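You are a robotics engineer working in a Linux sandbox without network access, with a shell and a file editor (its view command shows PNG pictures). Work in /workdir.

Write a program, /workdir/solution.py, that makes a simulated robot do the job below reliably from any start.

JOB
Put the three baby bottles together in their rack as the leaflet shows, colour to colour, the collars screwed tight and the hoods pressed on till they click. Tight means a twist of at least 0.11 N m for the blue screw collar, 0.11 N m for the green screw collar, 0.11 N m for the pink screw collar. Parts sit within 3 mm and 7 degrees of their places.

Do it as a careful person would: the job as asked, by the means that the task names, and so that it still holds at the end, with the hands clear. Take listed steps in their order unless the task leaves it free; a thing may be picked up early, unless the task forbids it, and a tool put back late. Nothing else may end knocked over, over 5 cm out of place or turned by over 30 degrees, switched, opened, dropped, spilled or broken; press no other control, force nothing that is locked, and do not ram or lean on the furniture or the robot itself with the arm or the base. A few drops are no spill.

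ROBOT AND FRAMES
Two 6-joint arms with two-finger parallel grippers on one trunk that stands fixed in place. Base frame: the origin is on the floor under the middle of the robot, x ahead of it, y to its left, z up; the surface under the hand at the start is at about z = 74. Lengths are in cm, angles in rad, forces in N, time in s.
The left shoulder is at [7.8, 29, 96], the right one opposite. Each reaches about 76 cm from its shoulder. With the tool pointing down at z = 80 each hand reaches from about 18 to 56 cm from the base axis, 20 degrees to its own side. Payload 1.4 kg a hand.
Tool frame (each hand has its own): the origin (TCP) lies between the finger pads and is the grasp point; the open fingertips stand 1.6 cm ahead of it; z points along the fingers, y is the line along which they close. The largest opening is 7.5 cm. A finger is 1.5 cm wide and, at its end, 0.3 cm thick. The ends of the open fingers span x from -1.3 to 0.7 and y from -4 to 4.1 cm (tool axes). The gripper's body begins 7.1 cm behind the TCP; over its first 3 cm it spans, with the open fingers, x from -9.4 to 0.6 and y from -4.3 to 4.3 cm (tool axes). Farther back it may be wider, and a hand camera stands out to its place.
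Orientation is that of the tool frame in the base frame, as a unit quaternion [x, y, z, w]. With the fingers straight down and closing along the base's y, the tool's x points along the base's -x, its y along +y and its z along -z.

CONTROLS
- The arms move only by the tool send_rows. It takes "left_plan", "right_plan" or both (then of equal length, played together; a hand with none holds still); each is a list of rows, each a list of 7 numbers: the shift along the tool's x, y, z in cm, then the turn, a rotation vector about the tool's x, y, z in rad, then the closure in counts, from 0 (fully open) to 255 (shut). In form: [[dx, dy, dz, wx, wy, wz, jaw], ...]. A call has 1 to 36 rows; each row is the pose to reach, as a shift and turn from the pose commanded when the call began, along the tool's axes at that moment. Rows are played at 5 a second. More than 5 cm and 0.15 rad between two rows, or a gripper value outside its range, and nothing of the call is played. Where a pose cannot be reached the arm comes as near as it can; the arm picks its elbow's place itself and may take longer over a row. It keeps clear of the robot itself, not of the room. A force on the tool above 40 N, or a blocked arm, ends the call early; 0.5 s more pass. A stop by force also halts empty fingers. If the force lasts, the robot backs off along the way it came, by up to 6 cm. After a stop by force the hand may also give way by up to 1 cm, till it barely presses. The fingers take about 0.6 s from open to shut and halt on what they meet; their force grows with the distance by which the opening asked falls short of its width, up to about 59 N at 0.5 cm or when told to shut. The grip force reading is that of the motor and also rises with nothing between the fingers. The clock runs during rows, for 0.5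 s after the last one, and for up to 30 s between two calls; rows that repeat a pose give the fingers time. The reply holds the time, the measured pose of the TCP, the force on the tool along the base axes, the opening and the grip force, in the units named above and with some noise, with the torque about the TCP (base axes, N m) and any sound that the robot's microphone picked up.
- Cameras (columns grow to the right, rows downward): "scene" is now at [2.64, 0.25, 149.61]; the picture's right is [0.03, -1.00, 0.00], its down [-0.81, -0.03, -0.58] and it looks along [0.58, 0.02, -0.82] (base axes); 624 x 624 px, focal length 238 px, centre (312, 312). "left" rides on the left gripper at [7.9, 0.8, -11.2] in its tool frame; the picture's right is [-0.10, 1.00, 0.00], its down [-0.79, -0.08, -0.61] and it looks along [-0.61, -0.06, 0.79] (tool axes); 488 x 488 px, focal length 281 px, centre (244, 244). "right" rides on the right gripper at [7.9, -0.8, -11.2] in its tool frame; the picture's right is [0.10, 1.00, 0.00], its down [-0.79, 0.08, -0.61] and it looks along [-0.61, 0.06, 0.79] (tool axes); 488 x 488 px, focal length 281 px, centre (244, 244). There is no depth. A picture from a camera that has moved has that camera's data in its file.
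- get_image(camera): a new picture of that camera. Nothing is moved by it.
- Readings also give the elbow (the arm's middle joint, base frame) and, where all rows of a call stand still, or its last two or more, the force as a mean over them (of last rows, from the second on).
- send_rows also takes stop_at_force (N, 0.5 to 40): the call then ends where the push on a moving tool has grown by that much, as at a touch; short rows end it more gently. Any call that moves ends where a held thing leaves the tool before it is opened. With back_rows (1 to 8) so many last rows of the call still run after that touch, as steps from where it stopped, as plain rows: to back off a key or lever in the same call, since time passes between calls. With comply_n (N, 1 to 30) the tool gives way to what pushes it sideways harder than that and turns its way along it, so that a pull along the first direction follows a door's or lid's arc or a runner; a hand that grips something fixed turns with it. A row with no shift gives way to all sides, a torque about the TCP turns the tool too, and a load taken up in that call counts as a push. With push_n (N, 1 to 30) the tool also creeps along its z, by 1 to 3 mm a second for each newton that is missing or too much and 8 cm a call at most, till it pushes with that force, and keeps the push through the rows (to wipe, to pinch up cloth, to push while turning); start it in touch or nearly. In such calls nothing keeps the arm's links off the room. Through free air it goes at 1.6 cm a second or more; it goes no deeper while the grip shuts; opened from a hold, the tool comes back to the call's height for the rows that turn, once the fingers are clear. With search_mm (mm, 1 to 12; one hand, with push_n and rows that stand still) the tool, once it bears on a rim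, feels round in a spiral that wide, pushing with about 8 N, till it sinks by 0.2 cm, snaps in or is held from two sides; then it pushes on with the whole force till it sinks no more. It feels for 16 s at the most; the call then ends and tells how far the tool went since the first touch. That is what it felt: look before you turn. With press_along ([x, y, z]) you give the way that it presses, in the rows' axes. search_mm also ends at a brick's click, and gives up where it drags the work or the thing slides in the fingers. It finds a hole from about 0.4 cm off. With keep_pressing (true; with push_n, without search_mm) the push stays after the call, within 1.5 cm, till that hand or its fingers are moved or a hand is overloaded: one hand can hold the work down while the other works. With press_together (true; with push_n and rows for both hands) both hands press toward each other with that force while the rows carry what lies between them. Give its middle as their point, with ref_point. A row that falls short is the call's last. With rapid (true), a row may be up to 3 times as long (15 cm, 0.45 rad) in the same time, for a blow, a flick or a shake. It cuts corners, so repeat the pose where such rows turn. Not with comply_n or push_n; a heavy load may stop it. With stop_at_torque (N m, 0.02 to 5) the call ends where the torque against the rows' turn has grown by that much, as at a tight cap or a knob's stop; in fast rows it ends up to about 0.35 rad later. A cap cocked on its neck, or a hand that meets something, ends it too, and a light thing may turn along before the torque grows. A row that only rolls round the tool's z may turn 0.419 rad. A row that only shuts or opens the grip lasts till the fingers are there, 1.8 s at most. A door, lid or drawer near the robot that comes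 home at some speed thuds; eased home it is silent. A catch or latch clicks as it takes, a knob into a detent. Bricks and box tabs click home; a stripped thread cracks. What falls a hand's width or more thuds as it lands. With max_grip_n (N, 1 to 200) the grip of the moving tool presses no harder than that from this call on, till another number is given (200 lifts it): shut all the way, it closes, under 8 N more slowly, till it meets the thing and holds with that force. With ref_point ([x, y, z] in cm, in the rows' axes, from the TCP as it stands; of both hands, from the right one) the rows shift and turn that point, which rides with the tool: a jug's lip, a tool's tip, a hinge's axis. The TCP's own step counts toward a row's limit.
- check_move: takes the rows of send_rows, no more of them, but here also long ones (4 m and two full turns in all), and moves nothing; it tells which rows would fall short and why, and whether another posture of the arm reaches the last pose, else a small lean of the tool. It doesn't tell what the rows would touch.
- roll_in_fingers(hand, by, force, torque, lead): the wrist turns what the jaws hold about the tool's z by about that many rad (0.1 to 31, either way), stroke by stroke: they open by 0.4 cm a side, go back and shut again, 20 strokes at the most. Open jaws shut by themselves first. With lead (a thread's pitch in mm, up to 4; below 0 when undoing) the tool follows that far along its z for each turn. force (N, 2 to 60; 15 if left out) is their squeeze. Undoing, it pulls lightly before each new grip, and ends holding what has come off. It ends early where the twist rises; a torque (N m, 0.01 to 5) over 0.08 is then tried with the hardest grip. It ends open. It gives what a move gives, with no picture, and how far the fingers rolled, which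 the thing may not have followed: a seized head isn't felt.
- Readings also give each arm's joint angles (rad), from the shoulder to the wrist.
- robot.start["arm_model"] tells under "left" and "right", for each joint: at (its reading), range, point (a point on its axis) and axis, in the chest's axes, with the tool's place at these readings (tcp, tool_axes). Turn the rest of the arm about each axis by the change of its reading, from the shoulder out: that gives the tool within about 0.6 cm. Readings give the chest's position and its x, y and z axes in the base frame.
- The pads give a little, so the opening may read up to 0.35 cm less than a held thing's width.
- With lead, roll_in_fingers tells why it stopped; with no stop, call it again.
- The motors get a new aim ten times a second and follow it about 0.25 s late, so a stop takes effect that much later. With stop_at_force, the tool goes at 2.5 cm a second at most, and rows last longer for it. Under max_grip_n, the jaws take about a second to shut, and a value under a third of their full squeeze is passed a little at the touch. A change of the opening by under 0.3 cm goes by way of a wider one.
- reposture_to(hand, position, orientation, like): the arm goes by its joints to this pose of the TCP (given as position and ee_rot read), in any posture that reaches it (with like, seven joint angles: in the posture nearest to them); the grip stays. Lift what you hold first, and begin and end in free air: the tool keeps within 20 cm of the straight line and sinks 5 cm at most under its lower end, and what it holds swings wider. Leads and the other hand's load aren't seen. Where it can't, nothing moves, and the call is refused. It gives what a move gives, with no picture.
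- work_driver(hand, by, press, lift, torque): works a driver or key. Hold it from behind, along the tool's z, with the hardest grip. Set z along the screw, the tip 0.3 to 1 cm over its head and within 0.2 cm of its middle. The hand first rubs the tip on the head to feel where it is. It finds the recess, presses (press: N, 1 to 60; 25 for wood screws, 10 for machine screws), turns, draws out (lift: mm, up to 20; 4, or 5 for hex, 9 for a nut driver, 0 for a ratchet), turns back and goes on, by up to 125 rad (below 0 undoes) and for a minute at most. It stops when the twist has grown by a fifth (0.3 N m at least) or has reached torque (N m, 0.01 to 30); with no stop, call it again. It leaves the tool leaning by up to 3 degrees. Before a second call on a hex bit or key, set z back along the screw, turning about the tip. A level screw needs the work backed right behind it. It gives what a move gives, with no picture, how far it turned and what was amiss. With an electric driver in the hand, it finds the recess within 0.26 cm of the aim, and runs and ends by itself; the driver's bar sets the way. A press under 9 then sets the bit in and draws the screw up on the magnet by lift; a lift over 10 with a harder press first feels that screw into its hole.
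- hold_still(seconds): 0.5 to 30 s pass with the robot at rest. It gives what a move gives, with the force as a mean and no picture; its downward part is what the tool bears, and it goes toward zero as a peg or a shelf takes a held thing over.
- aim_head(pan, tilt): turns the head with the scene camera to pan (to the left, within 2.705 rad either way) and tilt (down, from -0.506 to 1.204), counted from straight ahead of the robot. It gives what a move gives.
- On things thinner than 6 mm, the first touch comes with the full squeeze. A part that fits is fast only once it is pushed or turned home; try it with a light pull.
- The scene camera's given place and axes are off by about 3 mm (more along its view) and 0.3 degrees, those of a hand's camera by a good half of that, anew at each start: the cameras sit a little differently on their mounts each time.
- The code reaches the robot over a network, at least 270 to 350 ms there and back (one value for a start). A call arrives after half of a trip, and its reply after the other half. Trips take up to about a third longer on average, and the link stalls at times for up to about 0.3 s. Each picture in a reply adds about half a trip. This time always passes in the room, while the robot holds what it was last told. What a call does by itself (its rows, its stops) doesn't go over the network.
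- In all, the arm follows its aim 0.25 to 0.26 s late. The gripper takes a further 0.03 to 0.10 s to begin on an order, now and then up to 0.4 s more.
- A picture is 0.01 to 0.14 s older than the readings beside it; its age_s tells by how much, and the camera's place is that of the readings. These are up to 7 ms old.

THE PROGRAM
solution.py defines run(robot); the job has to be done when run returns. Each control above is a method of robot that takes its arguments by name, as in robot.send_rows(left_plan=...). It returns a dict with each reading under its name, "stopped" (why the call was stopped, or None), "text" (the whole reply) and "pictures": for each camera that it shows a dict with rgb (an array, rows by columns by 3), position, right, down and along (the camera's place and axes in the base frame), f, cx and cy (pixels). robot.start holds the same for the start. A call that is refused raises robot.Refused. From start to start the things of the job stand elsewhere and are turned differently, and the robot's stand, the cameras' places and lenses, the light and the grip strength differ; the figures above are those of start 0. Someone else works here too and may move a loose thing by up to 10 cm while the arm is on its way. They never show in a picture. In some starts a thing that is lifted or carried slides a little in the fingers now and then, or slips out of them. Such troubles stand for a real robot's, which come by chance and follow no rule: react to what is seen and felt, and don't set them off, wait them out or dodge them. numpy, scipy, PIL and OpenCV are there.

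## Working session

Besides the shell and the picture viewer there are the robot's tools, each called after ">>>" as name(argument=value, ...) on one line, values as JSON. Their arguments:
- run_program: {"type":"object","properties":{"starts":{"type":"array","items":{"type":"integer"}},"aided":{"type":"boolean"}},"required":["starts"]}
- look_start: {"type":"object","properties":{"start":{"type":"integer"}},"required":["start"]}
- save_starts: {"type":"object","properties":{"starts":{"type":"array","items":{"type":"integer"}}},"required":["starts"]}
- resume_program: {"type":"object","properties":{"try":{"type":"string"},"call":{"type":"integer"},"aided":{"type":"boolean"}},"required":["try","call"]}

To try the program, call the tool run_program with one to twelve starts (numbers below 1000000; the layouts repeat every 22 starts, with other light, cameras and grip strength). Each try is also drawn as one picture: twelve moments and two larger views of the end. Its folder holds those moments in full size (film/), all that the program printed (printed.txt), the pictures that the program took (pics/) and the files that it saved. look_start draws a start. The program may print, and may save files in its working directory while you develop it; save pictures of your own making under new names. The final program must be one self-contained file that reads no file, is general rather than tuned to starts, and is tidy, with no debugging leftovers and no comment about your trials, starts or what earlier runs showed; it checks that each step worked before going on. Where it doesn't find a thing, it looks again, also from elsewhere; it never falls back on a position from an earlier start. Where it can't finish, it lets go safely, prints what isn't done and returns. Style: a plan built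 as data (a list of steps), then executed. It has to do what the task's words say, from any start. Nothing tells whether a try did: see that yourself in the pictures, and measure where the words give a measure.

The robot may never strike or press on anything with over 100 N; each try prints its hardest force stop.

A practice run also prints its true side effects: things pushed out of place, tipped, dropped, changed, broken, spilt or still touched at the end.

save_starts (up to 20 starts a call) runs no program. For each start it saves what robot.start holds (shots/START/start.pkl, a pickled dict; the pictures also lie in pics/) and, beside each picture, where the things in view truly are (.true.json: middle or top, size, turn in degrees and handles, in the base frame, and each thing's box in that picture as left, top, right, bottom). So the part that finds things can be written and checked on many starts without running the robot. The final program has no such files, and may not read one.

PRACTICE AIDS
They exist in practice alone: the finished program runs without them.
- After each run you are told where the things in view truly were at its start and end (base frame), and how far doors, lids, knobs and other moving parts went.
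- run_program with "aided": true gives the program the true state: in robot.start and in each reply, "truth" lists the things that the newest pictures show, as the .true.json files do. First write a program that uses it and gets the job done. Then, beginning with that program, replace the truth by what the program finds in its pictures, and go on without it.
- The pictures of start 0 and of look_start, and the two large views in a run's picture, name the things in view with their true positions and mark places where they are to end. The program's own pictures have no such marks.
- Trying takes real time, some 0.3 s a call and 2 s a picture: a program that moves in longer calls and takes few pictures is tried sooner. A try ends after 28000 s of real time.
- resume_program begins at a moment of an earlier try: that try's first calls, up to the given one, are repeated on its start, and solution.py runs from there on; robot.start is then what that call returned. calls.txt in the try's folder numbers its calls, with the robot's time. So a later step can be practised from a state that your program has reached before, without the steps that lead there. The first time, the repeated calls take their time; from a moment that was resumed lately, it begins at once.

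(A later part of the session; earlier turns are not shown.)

View /workdir/tmp/a.png

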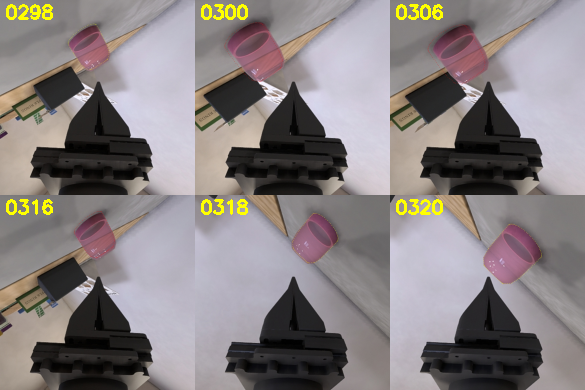

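```bash
cd /workdir; wc -l src/*.py tmp/x1.py devhook.py dev.py; cat src/10_geometry.py src/20_shapes.py
```

```text
  163 src/10_geometry.py
  167 src/20_shapes.py
  159 src/30_view.py
  122 src/40_fit.py
  185 src/50_arm.py
  145 src/60_world.py
   41 src/70_handling.py
   92 tmp/x1.py
   75 devhook.py
   30 dev.py
 1179 total
import cv2
import numpy as np
from scipy.spatial.transform import Rotation

cv2.setNumThreads(1)

# ---------------------------------------------------------------------------
# Poses are 4 x 4 matrices (cm); every helper takes whole stacks of them.
# ---------------------------------------------------------------------------

TABLE = 74.0
UP = np.array([0.0, 0.0, 1.0])
rad = np.radians


class Trouble(Exception):
    """A step did not go as it should."""


def norm(v):
    return np.sqrt((np.asarray(v) ** 2).sum(-1))


def unit(v):
    return v / (norm(v)[..., None] + 1e-12)


def rot(axis, angle):
    angle = np.asarray(angle, float)
    i, j = (axis + 1) % 3, (axis + 2) % 3
    T = np.zeros(angle.shape + (4, 4))
    T[..., axis, axis] = T[..., 3, 3] = 1
    T[..., i, i] = T[..., j, j] = np.cos(angle)
    T[..., j, i] = np.sin(angle)
    T[..., i, j] = -T[..., j, i]
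    return T


def shift(x, y=None, z=None):
    p = np.asarray(x, float) if y is None else np.stack(np.broadcast_arrays(x, y, z), -1)
    T = np.zeros(p.shape[:-1] + (4, 4)) + np.eye(4)
    T[..., :3, 3] = p
    return T


def pos(T):
    return T[..., :3, 3]


def axes(T):
    return T[..., :3, :3]


def inv(T):
    out = T.copy()
    out[..., :3, :3] = np.swapaxes(axes(T), -1, -2)
    out[..., :3, 3] = -(axes(out) @ pos(T)[..., None])[..., 0]
    return out


def apply(T, points):
    return points @ np.swapaxes(axes(T), -1, -2) + pos(T)[..., None, :]


def turn_matrix(w):
    return Rotation.from_rotvec(np.reshape(w, (-1, 3))).as_matrix().reshape(np.shape(w) + (3,))


def turn_vector(R):
    return Rotation.from_matrix(R.reshape(-1, 3, 3)).as_rotvec().reshape(R.shape[:-1])


def displaced(T, d):
    """T shifted by d[:3] and turned about its own origin by d[3:], in its parent's axes."""
    out = shift(pos(T) + d[..., :3])
    out[..., :3, :3] = turn_matrix(d[..., 3:]) @ axes(T)
    return out


def difference(A, B):
    """The displacement that takes A to B."""
    return np.concatenate([pos(B) - pos(A), turn_vector(axes(B) @ np.swapaxes(axes(A), -1, -2))], -1)


def along(point, axis):
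    """A pose at point whose z lies along axis."""
    return shift(point) @ rot(2, np.arctan2(axis[..., 1], axis[..., 0])) @ rot(1, np.arccos(np.clip(axis[..., 2], -1, 1)))


def angle_between(a, b):
    return np.arccos(np.clip((unit(a) * unit(b)).sum(-1), -1, 1))


def grid(*ranges):
    return np.stack(np.meshgrid(*ranges, indexing="ij"), -1).reshape(-1, len(ranges)).astype(float)


def along_line(corners, step):
    """Points and tangents, about step apart, on a polyline."""
    corners = np.asarray(corners, float)
    points, tangents = [], []
    for a, b in zip(corners[:-1], corners[1:]):
        n = max(1, int(norm(b - a) / step + 0.5))
        points.append(a + (b - a) * ((np.arange(n) + 0.5) / n)[:, None])
        tangents.append(np.tile(unit(b - a), (n, 1)))
    return np.vstack(points), np.vstack(tangents)


# ---------------------------------------------------------------------------
# Kinematics of one arm: swivel, three pitch joints, wrist yaw and wrist roll.
# ---------------------------------------------------------------------------

UPPER_ARM, FOREARM, FOREARM_BEND, WRIST_LINK = 26.4, np.hypot(6, 24.5), np.arctan2(6, 24.5), 7.4
WRIST_TO_TCP = np.array([4.4, 0.0, 16.63])
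JOINT_LOW = np.array([-2.5, -1.53, 0.035, -1.536, -1.536, -2.059])
JOINT_HIGH = np.array([2.5, 2.05, 3.05, 1.536, 1.536, 2.059])


def skeleton(base, q):
    """Shoulder, elbow, end of the forearm and wrist."""
    pitch = np.cumsum(q[..., 1:4], -1) - [0, FOREARM_BEND, 0]
    links = np.array([UPPER_ARM, FOREARM, WRIST_LINK])
    zero = np.zeros(pitch.shape[:-1] + (1,))
    r = 2 + np.concatenate([zero, np.cumsum(links * np.sin(pitch), -1)], -1)
    z = np.concatenate([zero, np.cumsum(links * np.cos(pitch), -1)], -1)
    return base + np.stack([r * np.cos(q[..., :1]), r * np.sin(q[..., :1]), z], -1)


def forward(base, q):
    turn = rot(2, q[..., 0]) @ rot(1, q[..., 1:4].sum(-1)) @ rot(0, q[..., 4]) @ rot(2, q[..., 5])
    return shift(skeleton(base, q)[..., 3, :]) @ turn @ shift(WRIST_TO_TCP)


def slack(q):
    """How far (rad) the joints stay from a limit or a straight elbow."""
    return np.minimum(np.minimum(q - JOINT_LOW, JOINT_HIGH - q).min(-1), 0.4 * (q[..., 2] - FOREARM_BEND))


def backward(base, T):
    """Joint angles for T and their slack, which is negative out of reach."""
    wrist = pos(T) - axes(T) @ WRIST_TO_TCP - base
    swivel = np.arctan2(wrist[..., 1], wrist[..., 0])
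    M = rot(2, -swivel) @ T
    pitch = np.arctan2(M[..., 0, 2], M[..., 2, 2]) % (2 * np.pi)
    r = norm(wrist[..., :2]) - 2 - WRIST_LINK * np.sin(pitch)
    z = wrist[..., 2] - WRIST_LINK * np.cos(pitch)
    c = (r * r + z * z - UPPER_ARM ** 2 - FOREARM ** 2) / (2 * UPPER_ARM * FOREARM)
    bend = np.arccos(np.clip(c, -1, 1))
    shoulder = np.arctan2(r, z) - np.arctan2(FOREARM * np.sin(bend), UPPER_ARM + FOREARM * np.cos(bend))
    elbow = bend + FOREARM_BEND
    q = np.stack([swivel, shoulder, elbow, pitch - shoulder - elbow,
                  -np.arcsin(np.clip(M[..., 1, 2], -1, 1)), np.arctan2(M[..., 1, 0], M[..., 1, 1])], -1)
    return q, np.where(c < 1, slack(q), 1 - c)


def jacobian(base, q):
    """How the tool shifts and turns with each joint."""
    T, swivel = forward(base, q), rot(2, q[..., 0])
    pitched = swivel @ rot(1, q[..., 1:4].sum(-1))
    spins = np.stack([swivel[..., :3, 2]] + [swivel[..., :3, 1]] * 3 + [pitched[..., :3, 0], T[..., :3, 2]], -2)
    points = skeleton(base, q)[..., [0, 0, 1, 2, 3, 3], :]
    points[..., 0, :] = base
    return np.swapaxes(np.concatenate([np.cross(spins, pos(T)[..., None, :] - points), spins], -1), -1, -2)
# ---------------------------------------------------------------------------
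# Shapes: their visible edges, what they hide and how far a point is from them.
# ---------------------------------------------------------------------------


class Lathe:
    """A body of revolution about z; its outline runs from the bottom axis out, up and in again."""

    CELL, PAD = 0.05, 7.0

    def __init__(self, outline, lines=(), clear=False):
        self.outline = np.array(outline, float)
        self.lines, self.clear = lines, clear
        self.radius, self.height = self.outline.max(0)
        self.middle = np.array([0, 0, self.height / 2])
        self.reach = np.hypot(self.radius, self.height / 2)
        self.runs = np.diff(self.outline, axis=0)
        self.normals = unit(self.runs[:, ::-1] * [1, -1])
        self.core = self.outline.copy()
        self.core[1:-1] -= 0.012 * (self.normals[1:] + self.normals[:-1])
        size = ((np.array([self.height + 2 * self.PAD, self.radius + self.PAD])) / self.CELL).astype(int)
        solid = cv2.fillPoly(np.zeros(size, "u1"), [np.round((self.outline + [0, self.PAD]) / self.CELL).astype("i4")], 1)
        self.field = self.CELL * (cv2.distanceTransform(1 - solid, cv2.DIST_L2, 5) - cv2.distanceTransform(solid, cv2.DIST_L2, 5))

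    def distance(self, points):
        r = np.hypot(points[..., 0], points[..., 1]) / self.CELL + 0.5
        z = (points[..., 2] + self.PAD) / self.CELL + 0.5
        rows, columns = self.field.shape
        return self.field[np.clip(z, 0, rows - 1).astype(int), np.clip(r, 0, columns - 1).astype(int)]

    def hides(self, points, eye):
        """Whether the body lies between each point and the eye."""
        D = unit(eye - points)
        (r0, z0), (dr, dz) = self.core[:-1].T, np.diff(self.core, axis=0).T
        dz = np.where(abs(dz) < 1e-4, 1e-4, dz)
        e, f = r0 + dr / dz * (points[:, 2:] - z0), dr / dz * D[:, 2:]
        a = (D[:, :2] ** 2).sum(1)[:, None] - f * f + 1e-12
        b = (points[:, :2] * D[:, :2]).sum(1)[:, None] - e * f
        square = b * b - a * ((points[:, :2] ** 2).sum(1)[:, None] - e * e)
        hit = np.zeros(len(points), bool)
        for sign in (-1, 1):
            t = (sign * np.sqrt(np.maximum(square, 0)) - b) / a
            part = (points[:, 2:] + t * D[:, 2:] - z0) / dz
            hit |= ((square > 0) & (part >= 0) & (part <= 1) & (t > 0.06) & (t < norm(eye - points)[:, None])).any(1)
        return hit

    def edges(self, eye, step):
        """Points and tangents of the outline, the creases and the printed lines as the eye sees them."""
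        off, bearing = np.hypot(*eye[:2]) + 1e-9, np.arctan2(eye[1], eye[0])
        rows = []

        def circle(r, z, normals, always):
            count = max(6, int(2 * np.pi * r / step))
            a = (np.arange(count) + 0.5) * 2 * np.pi / count
            front, back = (n[0] * (off * np.cos(a) - r) + n[1] * (eye[2] - z) > 0 for n in normals)
            a = a[(front != back) | (front & always)]
            rows.append(np.stack(np.broadcast_arrays(r, z, a, 0.0, 0.0, 1.0), 1))

        for i, (start, run, n) in enumerate(zip(self.outline, self.runs, self.normals)):
            cosine = (start[0] - n[1] * (eye[2] - start[1]) / n[0]) / off if abs(n[0]) > 1e-6 else 2
            if abs(cosine) < 1:
                points, tangents = along_line([start, start + run], step)
                for sign in (1, -1):
                    rows.append(np.c_[points, np.full(len(points), sign * np.arccos(cosine)), tangents, np.zeros(len(points))])
            if i:
                circle(*start, self.normals[i - 1:i + 1], self.normals[i - 1] @ n < 0.64)
        for r, z in self.lines:
            circle(r, z, [(1, 0), (1, 0)], True)
        r, z, a, dr, dz, round_ = np.vstack(rows).T
        c, s = np.cos(a + bearing), np.sin(a + bearing)
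        points, tangents = np.stack([r * c, r * s, z], 1), np.stack([dr * c - round_ * s, dr * s + round_ * c, dz], 1)
        shown = ~self.hides(points, eye)
        return points[shown], tangents[shown]

    def surface(self, step=0.9):
        """Points all over the body."""
        rings = np.vstack([along_line(self.outline, step)[0], self.outline[1:-1]])
        out = []
        for r, z in rings:
            a = np.linspace(0, 2 * np.pi, max(3, int(2 * np.pi * r / step)), endpoint=False)
            out.append(np.stack([r * np.cos(a), r * np.sin(a), z + 0 * a], 1))
        out = np.vstack(out)
        return out[np.unique(np.round(out / step), axis=0, return_index=True)[1]]


class Slab:
    """A box that stands on z = 0 with its middle over the origin."""

    clear = True

    def __init__(self, *size):
        self.half = np.array(size, float) / 2
        self.height = size[2]
        self.middle, self.reach = self.half * UP, norm(self.half)

    def distance(self, points):
        out = abs(points - self.middle) - self.half
        return norm(np.maximum(out, 0)) + np.minimum(out.max(-1), 0)

    def edges(self, eye, step):
        corners = self.half[:2] * np.array([[1, 1], [-1, 1], [-1, -1], [1, -1], [1, 1]])
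        lines = []
        for a, b in zip(corners[:-1], corners[1:]):
            z = 0 if (a + b) @ (eye[:2] - a) > 0 else self.height
            lines.append(along_line([[*a, z], [*b, z]], 2 * step))
        return tuple(map(np.vstack, zip(*lines)))


SHAPES = {
    "bottle": Lathe([(0, 0), (2.53, 0), (2.55, 7.35), (2.1, 8.25), (2.1, 9.8), (1.8, 9.8), (1.8, 8.2), (2.3, 7.2), (2.3, 0.25), (0, 0.25)],
                    lines=[(2.56, 2.6), (2.56, 5.2)], clear=True),
    "tube": Lathe([(0, 0), (0.41, 0), (0.41, 5.33), (1.67, 6.77), (1.67, 7.78), (2.01, 7.78), (2.01, 7.97), (1.24, 7.97), (1.24, 8.92),
                   (0.96, 8.92), (0.96, 7.9), (0, 7.9)]),
    "insert": Lathe([(0, 0), (0.84, 0), (0.93, 0.85), (1.11, 0.85), (1.11, 1.7), (0, 1.7)]),
    "teat": Lathe([(0, 0), (2.04, 0), (2.04, 0.28), (1.57, 0.28), (1.57, 2.2), (0.97, 2.86), (0.56, 3.42), (0.56, 4.3), (0.47, 4.6), (0, 4.72)]),
    "collar": Lathe([(0, 2.3), (1.58, 2.3), (2.2, 2.2), (2.2, 0), (2.52, 0), (2.53, 1.85), (2.14, 1.85), (2.14, 2.55), (1.58, 2.55), (1.58, 2.31),
                     (0, 2.31)]),
    "hood": Lathe([(0, 0), (2.46, 0), (2.48, 1.4), (2.41, 3.12), (2.16, 4.15), (1.56, 4.74), (0, 4.8)], clear=True),
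}
RING = Lathe([(0, 0.8), (3.08, 0.8), (3.08, 2.8), (2.82, 2.8), (2.65, 2.5), (2.65, 0.81), (0, 0.81)])
POST = Lathe([(0, 0.8), (1.0, 0.8), (1.0, 4.8), (0.55, 4.8), (0.55, 2.0), (0, 2.0)])
PLATE, BOARD = Slab(9.5, 28, 0.8), Slab(30, 24.5, 0.8)
RING_PITCH = 9.3


class Thing:
    """A rigid thing: shapes at offsets from one pose, which is in the tool's frame while it is held."""

    def __init__(self, kind, pose, colour=None, pieces=None):
        self.kind, self.colour, self.local = kind, colour, pose
        self.pieces = pieces or [(np.eye(4), SHAPES[kind])]
        self.shape = self.pieces[0][1]
        self.holder = None
        self.seat = None

    def __str__(self):
        return f"{self.colour} {self.kind}" if self.colour else self.kind

    def pose(self):
        return self.holder.tool() @ self.local if self.holder else self.local

    def middle(self):
        return apply(self.pose(), self.shape.middle[None])[0]

    def nudge(self, d):
        self.local = displaced(self.local, d)

    def distance(self, points):
        return np.min([shape.distance(apply(inv(self.pose() @ offset), points)) for offset, shape in self.pieces], 0)


# The gripper in its tool frame: the outline of a finger (y counts from its pad) and spheres (x, y, z, radius).
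FINGER_OUTLINE = np.array([[0.53, 1.36, -2.3], [0.62, 0.57, -0.4], [0.51, 0.39, 1.6], [0.77, 0, 1.6], [-0.67, -0.05, 1.48], [-3.39, 0.32, -0.86]])
FINGER_HULL = np.vstack([FINGER_OUTLINE, [[0.7, 3.3, -5.6], [0.7, 0, -5.6], [-5.3, 0, -3.5], [-9.5, 0, -5.4], [-9.5, 3.0, -5.6]]])
FINGER_POINTS = np.vstack([[[0.7, 0, 1.6], [0.7, 0.38, 1.6], [0, 0.2, 1.6], [-0.8, 0, 1.6], [-0.8, 0.38, 1.6]]] + [along_line(line, step)[0] for line, step in (
    ([[0.7, 0, 1.6], [0.7, 0, -5.5]], 1.0), ([[0.7, 0.38, 1.6], [0.7, 0.6, -0.4], [0.7, 1.4, -2.3], [0.7, 3.0, -5.5]], 0.9),
    ([[-0.8, 0, 1.6], [-5.5, 0, -3.5], [-9.5, 0, -5.4]], 1.2), ([[-0.8, 0.38, 1.6], [-3.0, 0.7, -0.8], [-5.5, 1.7, -3.5], [-9.0, 2.8, -5.4]], 1.2),
    ([[-0.4, 0.5, 0.6], [-2.0, 1.6, -2.5], [-4.0, 3.0, -5.5]], 1.4))])
HAND_SPHERES = np.vstack([
    np.c_[grid(np.linspace(-9, 0, 5), np.linspace(-3.6, 3.6, 5), [-6.4]), np.full(25, 1.1)],
    np.c_[grid([-8, -4.4, -0.8], [-2.8, 2.8], [-7.8]), np.full(6, 2.0)],
    [[-4.4, 0, z, 3.6] for z in (-10.5, -13.5, -16.5, -19)],
    [[x, 0, -12.2, 1.4] for x in (0, 2, 4, 6)]])


def finger_points(points, width):
    return np.vstack([(points + [0, width / 2, 0]) * [1, side, 1] for side in (1, -1)])
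```

```bash
cd /workdir; cat src/30_view.py src/40_fit.py
```

```text
# ---------------------------------------------------------------------------
# Pictures, and one Gaussian estimate of all poses that they correct.
# ---------------------------------------------------------------------------


class Estimate:
    """The joint covariance of everything that can be nudged."""

    def __init__(self):
        self.blocks, self.cov = {}, np.zeros((0, 0))

    def reset(self, item, cov, tied_to=None):
        """Forget what was known of item; tied_to is (other item, matrix) if its error follows another's."""
        cov = np.diag(np.square(cov)) if np.ndim(cov) == 1 else cov
        if item not in self.blocks:
            self.blocks[item] = slice(len(self.cov), len(self.cov) + len(cov))
            self.cov = np.pad(self.cov, (0, len(cov)))
        block = self.blocks[item]
        self.cov[block] = self.cov[:, block] = 0
        if tied_to:
            other, link = self.blocks[tied_to[0]], tied_to[1]
            self.cov[block] = link @ self.cov[other]
            self.cov[:, block] = self.cov[:, other] @ link.T
        self.cov[block, block] += cov + 1e-10 * np.eye(len(cov))

    def loosen(self, item, cov, keep=1.0):
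        block = self.blocks[item]
        self.cov[block] *= np.reshape(keep, (-1, 1))
        self.cov[:, block] *= keep
        self.cov[block, block] += np.diag(np.square(cov)) if np.ndim(cov) == 1 else cov

    def of(self, item):
        return self.cov[self.blocks[item], self.blocks[item]]

    def nudge(self, d):
        for item, block in self.blocks.items():
            item.nudge(d[block])


class Mount:
    """How a camera sits off its given place, in its own axes."""

    def __init__(self):
        self.offset = np.eye(4)

    def nudge(self, d):
        self.offset = displaced(self.offset, d)


class View:
    """One picture. With an arm it is that hand's, and follows the estimate of the hand's pose."""

    def __init__(self, picture, mount, arm=None):
        self.rgb, self.mount, self.arm = picture["rgb"], mount, arm
        u, _, vt = np.linalg.svd(np.array([picture["right"], picture["down"], picture["along"]]).T)
        self.given = shift(picture["position"])
        self.given[:3, :3] = u @ vt
        if arm:
            self.q, self.width = arm.q.copy(), arm.width
            self.given = inv(forward(arm.base, arm.q)) @ self.given
        self.f, self.centre, self.size = picture["f"], np.array([picture["cx"], picture["cy"]]) - 0.5, len(self.rgb)
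        r, g, b = np.moveaxis(np.log(cv2.GaussianBlur(self.rgb.astype("f4"), (0, 0), 0.6) + 12), -1, 0)
        self.tones = np.dstack([(r + g + b) / 3, 1.5 * (r - g), 1.2 * ((r + g) / 2 - b)])
        self.locate()
        self.cover = np.zeros((self.size, self.size), "u1")
        if arm:
            self.mask_gripper()

    def locate(self):
        self.tool = self.arm.tool(self.q) if self.arm else np.eye(4)
        self.pose = self.tool @ self.given @ self.mount.offset
        self.eye = pos(self.pose)

    def mask_gripper(self):
        """Mark the fingers with 1 and the gripper's body with 2."""
        body = grid([-9.7, 0.7], [-4.6, 4.6], [-5.4, -9.5])
        for value, hull in [(1, half) for half in np.split(finger_points(FINGER_HULL, self.width), 2)] + [(2, body)]:
            hull = cv2.convexHull(np.round(self.project(apply(self.tool, hull))).astype("i4"))
            cv2.fillConvexPoly(self.cover, hull, value)
            cv2.polylines(self.cover, [hull], True, value, 9)
        self.cover[int(0.82 * self.size):, int(0.15 * self.size):int(0.85 * self.size)] = 2

    def project(self, points, pose=None):
        local = apply(inv(self.pose if pose is None else pose), points)
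        return self.centre + self.f * local[..., :2] / np.maximum(local[..., 2:], 0.5)

    def rays(self, pixels):
        flat = (np.asarray(pixels, float) - self.centre) / self.f
        return np.concatenate([flat, np.ones(flat.shape[:-1] + (1,))], -1) @ axes(self.pose).T

    def on_plane(self, pixels, z):
        rays = self.rays(pixels)
        return self.eye + rays * (z - self.eye[2]) / np.minimum(rays[..., 2:], -1e-3)

    def sample(self, image, pixels):
        flat = pixels.reshape(-1, pixels.shape[-2], 2).astype("f4")
        return cv2.remap(image, flat, None, cv2.INTER_LINEAR, borderMode=cv2.BORDER_REPLICATE).reshape(pixels.shape[:-1] + image.shape[2:])

    def shows(self, points):
        """Whether points fall in the picture and clear of the gripper."""
        pixels = self.project(points)
        inside = ((pixels > 3) & (pixels < self.size - 4)).all(-1) & ((points - self.eye) @ self.pose[:3, 2] > 2)
        column, row = np.moveaxis(np.clip(pixels + 0.5, 0, self.size - 1).astype(int), -1, 0)
        cover = self.cover[row, column]
        if self.arm:
            between = abs((points - pos(self.tool)) @ self.tool[:3, 1]) < self.width / 2 + 0.3 * (self.arm.held is not None)
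            cover = np.where((cover == 1) & between, 0, cover)
        return inside & (cover == 0)

    def normals(self, points, tangents):
        pixels = self.project(points)
        return pixels, unit(self.project(points + 0.01 * tangents) - pixels)[..., ::-1] * [1, -1]

    def find_edges(self, pixels, normals, reach):
        """Distance along each normal to the likeliest edge in the picture, and that edge's strength."""
        steps = np.arange(-reach - 1.5, reach + 1.6, 0.5)
        line, side = pixels[:, None] + normals[:, None] * steps[:, None], normals[:, None, ::-1] * [-1, 1]
        tones = sum(self.sample(self.tones, line + k * side) for k in (-1, 0, 1)) / 3
        slope, steps = norm(tones[:, 2:] - tones[:, :-2]), steps[1:-1]
        peak = (slope[:, 1:-1] >= slope[:, :-2]) & (slope[:, 1:-1] > slope[:, 2:])
        score = peak * np.sqrt(np.minimum(slope[:, 1:-1], 0.2)) * np.exp(-0.5 * (steps[1:-1] / (0.8 * reach)) ** 2)
        best, each = score.argmax(1) + 1, np.arange(len(score))
        before, top, after = (slope[each, best + k] for k in (-1, 0, 1))
        return steps[best] + 0.25 * np.clip((before - after) / (before - 2 * top + after - 1e-9), -1, 1), top * (score.max(1) > 0)

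    def edge_field(self, blur):
        """The direction of the edges round each pixel, as a doubled angle."""
        dx, dy = (cv2.Sobel(self.tones, -1, k, 1 - k) / 8 for k in (1, 0))
        xx, xy, yy = (dx * dx).sum(2), (dx * dy).sum(2), (dy * dy).sum(2)
        return cv2.GaussianBlur(np.dstack([xx - yy, 2 * xy]) / (xx + yy + 0.03 ** 2)[..., None], (0, 0), blur)

    def agreement(self, field, pixels, normals):
        """How well edges with these normals lie on the picture's edges."""
        found = self.sample(field, pixels)
        nx, ny = normals[..., 0], normals[..., 1]
        return ((nx * nx - ny * ny) * found[..., 0] + 2 * nx * ny * found[..., 1]) * ((pixels > 0) & (pixels < self.size)).all(-1)

    def outline(self, thing, others=(), spacing=4.0):
        """The edges of a thing that this picture should show, in the thing's own frame."""
        pose, found = thing.pose(), [np.zeros((0, 6))]
        for offset, shape in thing.pieces:
            eye = apply(inv(pose @ offset), self.eye[None])[0]
            far = norm(eye - shape.middle)
            if far > shape.reach and angle_between((shape.middle - eye) @ axes(pose @ offset).T, self.pose[:3, 2]) > 1.0 + shape.reach / far:
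                continue
            points, tangents = shape.edges(eye, spacing * far / self.f)
            found.append(np.c_[apply(offset, points), tangents @ axes(offset).T])
        found = np.vstack(found)
        points = apply(pose, found[:, :3])
        shown = self.shows(points)
        for other in others:
            for offset, shape in other.pieces:
                if isinstance(shape, Lathe) and (other is not thing or len(thing.pieces) > 1) and shown.any():
                    back = inv(other.pose() @ offset)
                    local, eye = apply(back, points), apply(back, self.eye[None])[0]
                    near = shown & (norm(np.cross(shape.middle - local, unit(eye - local))) < shape.reach)
                    if near.any():
                        shown[near] = ~shape.hides(local[near], eye)
        return found[shown, :3], found[shown, 3:]
class Fit:
    """Brings the estimate into line with one picture."""

    def __init__(self, view, things, estimate):
        self.view, self.estimate = view, estimate
        self.things = [thing for thing in things if thing.holder in (None, view.arm)]
        self.total = np.zeros(len(estimate.cov))
        self.information = np.zeros_like(estimate.cov)
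        self.support, self.count, self.outlines = {}, {}, {}
        self.random = np.random.default_rng(0)
        self.trace()

    def trace(self, things=None):
        for thing in things or self.things:
            self.outlines[thing] = self.view.outline(thing, self.things)

    def edges(self, thing):
        points, tangents = self.outlines[thing]
        pose = thing.pose()
        return apply(pose, points), tangents @ axes(pose).T

    def nudge(self, d):
        self.total += d
        self.estimate.nudge(d)
        self.view.locate()

    def search(self, cov, pixels_at, normals, blurs):
        """The displacement, drawn from cov, under which edges agree best with the picture."""
        values, vectors = np.linalg.eigh(cov)
        root = vectors * np.sqrt(np.maximum(values, 0))
        spread = norm(pixels_at(root.T) - pixels_at(np.zeros((1, 6)))).mean(1)
        best = np.zeros((1, 6))
        for k, blur in enumerate(blurs):
            if blur > 1.5 * spread.max() and k < len(blurs) - 1:
                continue
            first = len(best) == 1
            count = int(np.clip(25 * np.prod(1 + 1.5 * spread / blur), 100, 2500)) if first else 400
            noise = self.random.normal(size=(count, 6)) * (1.3 if first else np.minimum(0.7, 0.8 * blur / (spread + 1e-9)))
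            trial = np.vstack([best, best[np.arange(count) % len(best)] + noise])
            field = self.view.edge_field(blur)
            score = np.concatenate([self.view.agreement(field, pixels_at(part @ root.T), normals).mean(1)
                                    for part in np.array_split(trial, 1 + count // 400)])
            best = trial[np.argsort((trial ** 2).sum(1) * 0.004 / blur - score)[:8]]
        return root @ best[0]

    def take(self, item, link, d):
        """Nudge everything as is likeliest if link @ item's error is d."""
        block = self.estimate.blocks[item]
        cross = self.estimate.cov[:, block] @ link.T
        self.nudge(cross @ np.linalg.solve(link @ cross[block], d))

    def find_hand(self, leave_out=()):
        view = self.view
        found = [self.edges(thing) for thing in self.things if not thing.holder and thing not in leave_out]
        points, tangents = map(np.vstack, zip(*found))
        if len(points) > 20:
            points, tangents = points[::1 + len(points) // 350], tangents[::1 + len(points) // 350]
            link, camera = view.arm.error_map(view.q), view.given @ view.mount.offset
            d = self.search(link @ self.estimate.of(view.arm) @ link.T, lambda d: view.project(points, displaced(view.tool, d) @ camera),
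                            view.normals(points, tangents)[1], (5, 2.5, 1.3))
            self.take(view.arm, link, d)
            self.trace()

    def find_thing(self, thing):
        points, tangents = self.outlines[thing]
        if len(points) > 8:
            parent = self.view.tool if thing.holder else np.eye(4)
            d = self.search(self.estimate.of(thing), lambda d: self.view.project(apply(parent @ displaced(thing.local, d), points)),
                            self.view.normals(*self.edges(thing))[1], (5, 2.5, 1.3))
            self.take(thing, np.eye(6), d)
            self.trace([thing])

    def measure(self, thing, points, tangents, reach):
        """Normal equations from the edges of one thing (None: the fingers)."""
        view, blocks = self.view, self.estimate.blocks
        pixels, normals = view.normals(points, tangents)
        miss, strength = view.find_edges(pixels, normals, reach)
        pull = np.c_[normals * view.f, -(normals * (pixels - view.centre)).sum(1)] @ axes(view.pose).T
        pull /= ((points - view.eye) @ view.pose[:3, 2])[:, None]

        def about(origin, frame=np.eye(4)):
            return np.c_[pull @ axes(frame), np.cross(points - origin, pull) @ axes(frame)]

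        columns = {view.mount: -about(view.eye, view.tool @ view.given)}
        if thing:
            columns[thing] = about(pos(thing.pose()), view.tool if thing.holder else np.eye(4))
            if view.arm and not thing.holder:
                columns[view.arm] = -about(pos(view.tool)) @ view.arm.error_map(view.q)
        self.support[thing], self.count[thing] = ((abs(miss) < 1.2) & (strength > 0.025)).mean(), len(miss)
        weight = (strength > 0.02) / (1 + (miss / (0.3 * reach)) ** 2) ** 2 * min(1, 40 / len(miss)) / 0.6 ** 2
        J = np.hstack(list(columns.values()))
        return np.r_[tuple(blocks[item] for item in columns)], J.T @ (J * weight[:, None]), J.T @ (weight * miss)

    def refine(self, reaches, leave_out=(), least=0.0):
        view, cov = self.view, self.estimate.cov
        for reach in reaches:
            found = [(thing, *self.edges(thing)) for thing in self.things if thing not in leave_out]
            if view.arm and not view.arm.held and view.width > 2.2:
                points, tangents = along_line(FINGER_OUTLINE, 0.2)
                found.append((None, apply(view.tool, finger_points(points, view.width)), finger_points(tangents, 0) @ axes(view.tool).T))
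            self.information, slope = np.zeros_like(cov), np.zeros(len(cov))
            for thing, points, tangents in found:
                if len(points) >= 6:
                    index, information, pull = self.measure(thing, points, tangents, reach)
                    if self.support[thing] >= least:
                        self.information[np.ix_(index, index)] += information
                        slope[index] += pull
            total = cov @ np.linalg.solve(np.eye(len(cov)) + self.information @ cov, slope + self.information @ self.total)
            self.nudge(total - self.total)

    def quality(self):
        """The share of the expected edges that were found."""
        seen = [thing for thing in self.support if thing and not thing.holder]
        return sum(self.support[thing] * self.count[thing] for thing in seen) / (1 + sum(self.count[thing] for thing in seen))

    def commit(self):
        cov = self.estimate.cov
        cov = cov @ np.linalg.inv(np.eye(len(cov)) + self.information @ cov)
        self.estimate.cov = (cov + cov.T) / 2

    def undo(self):
        self.nudge(-self.total)
```

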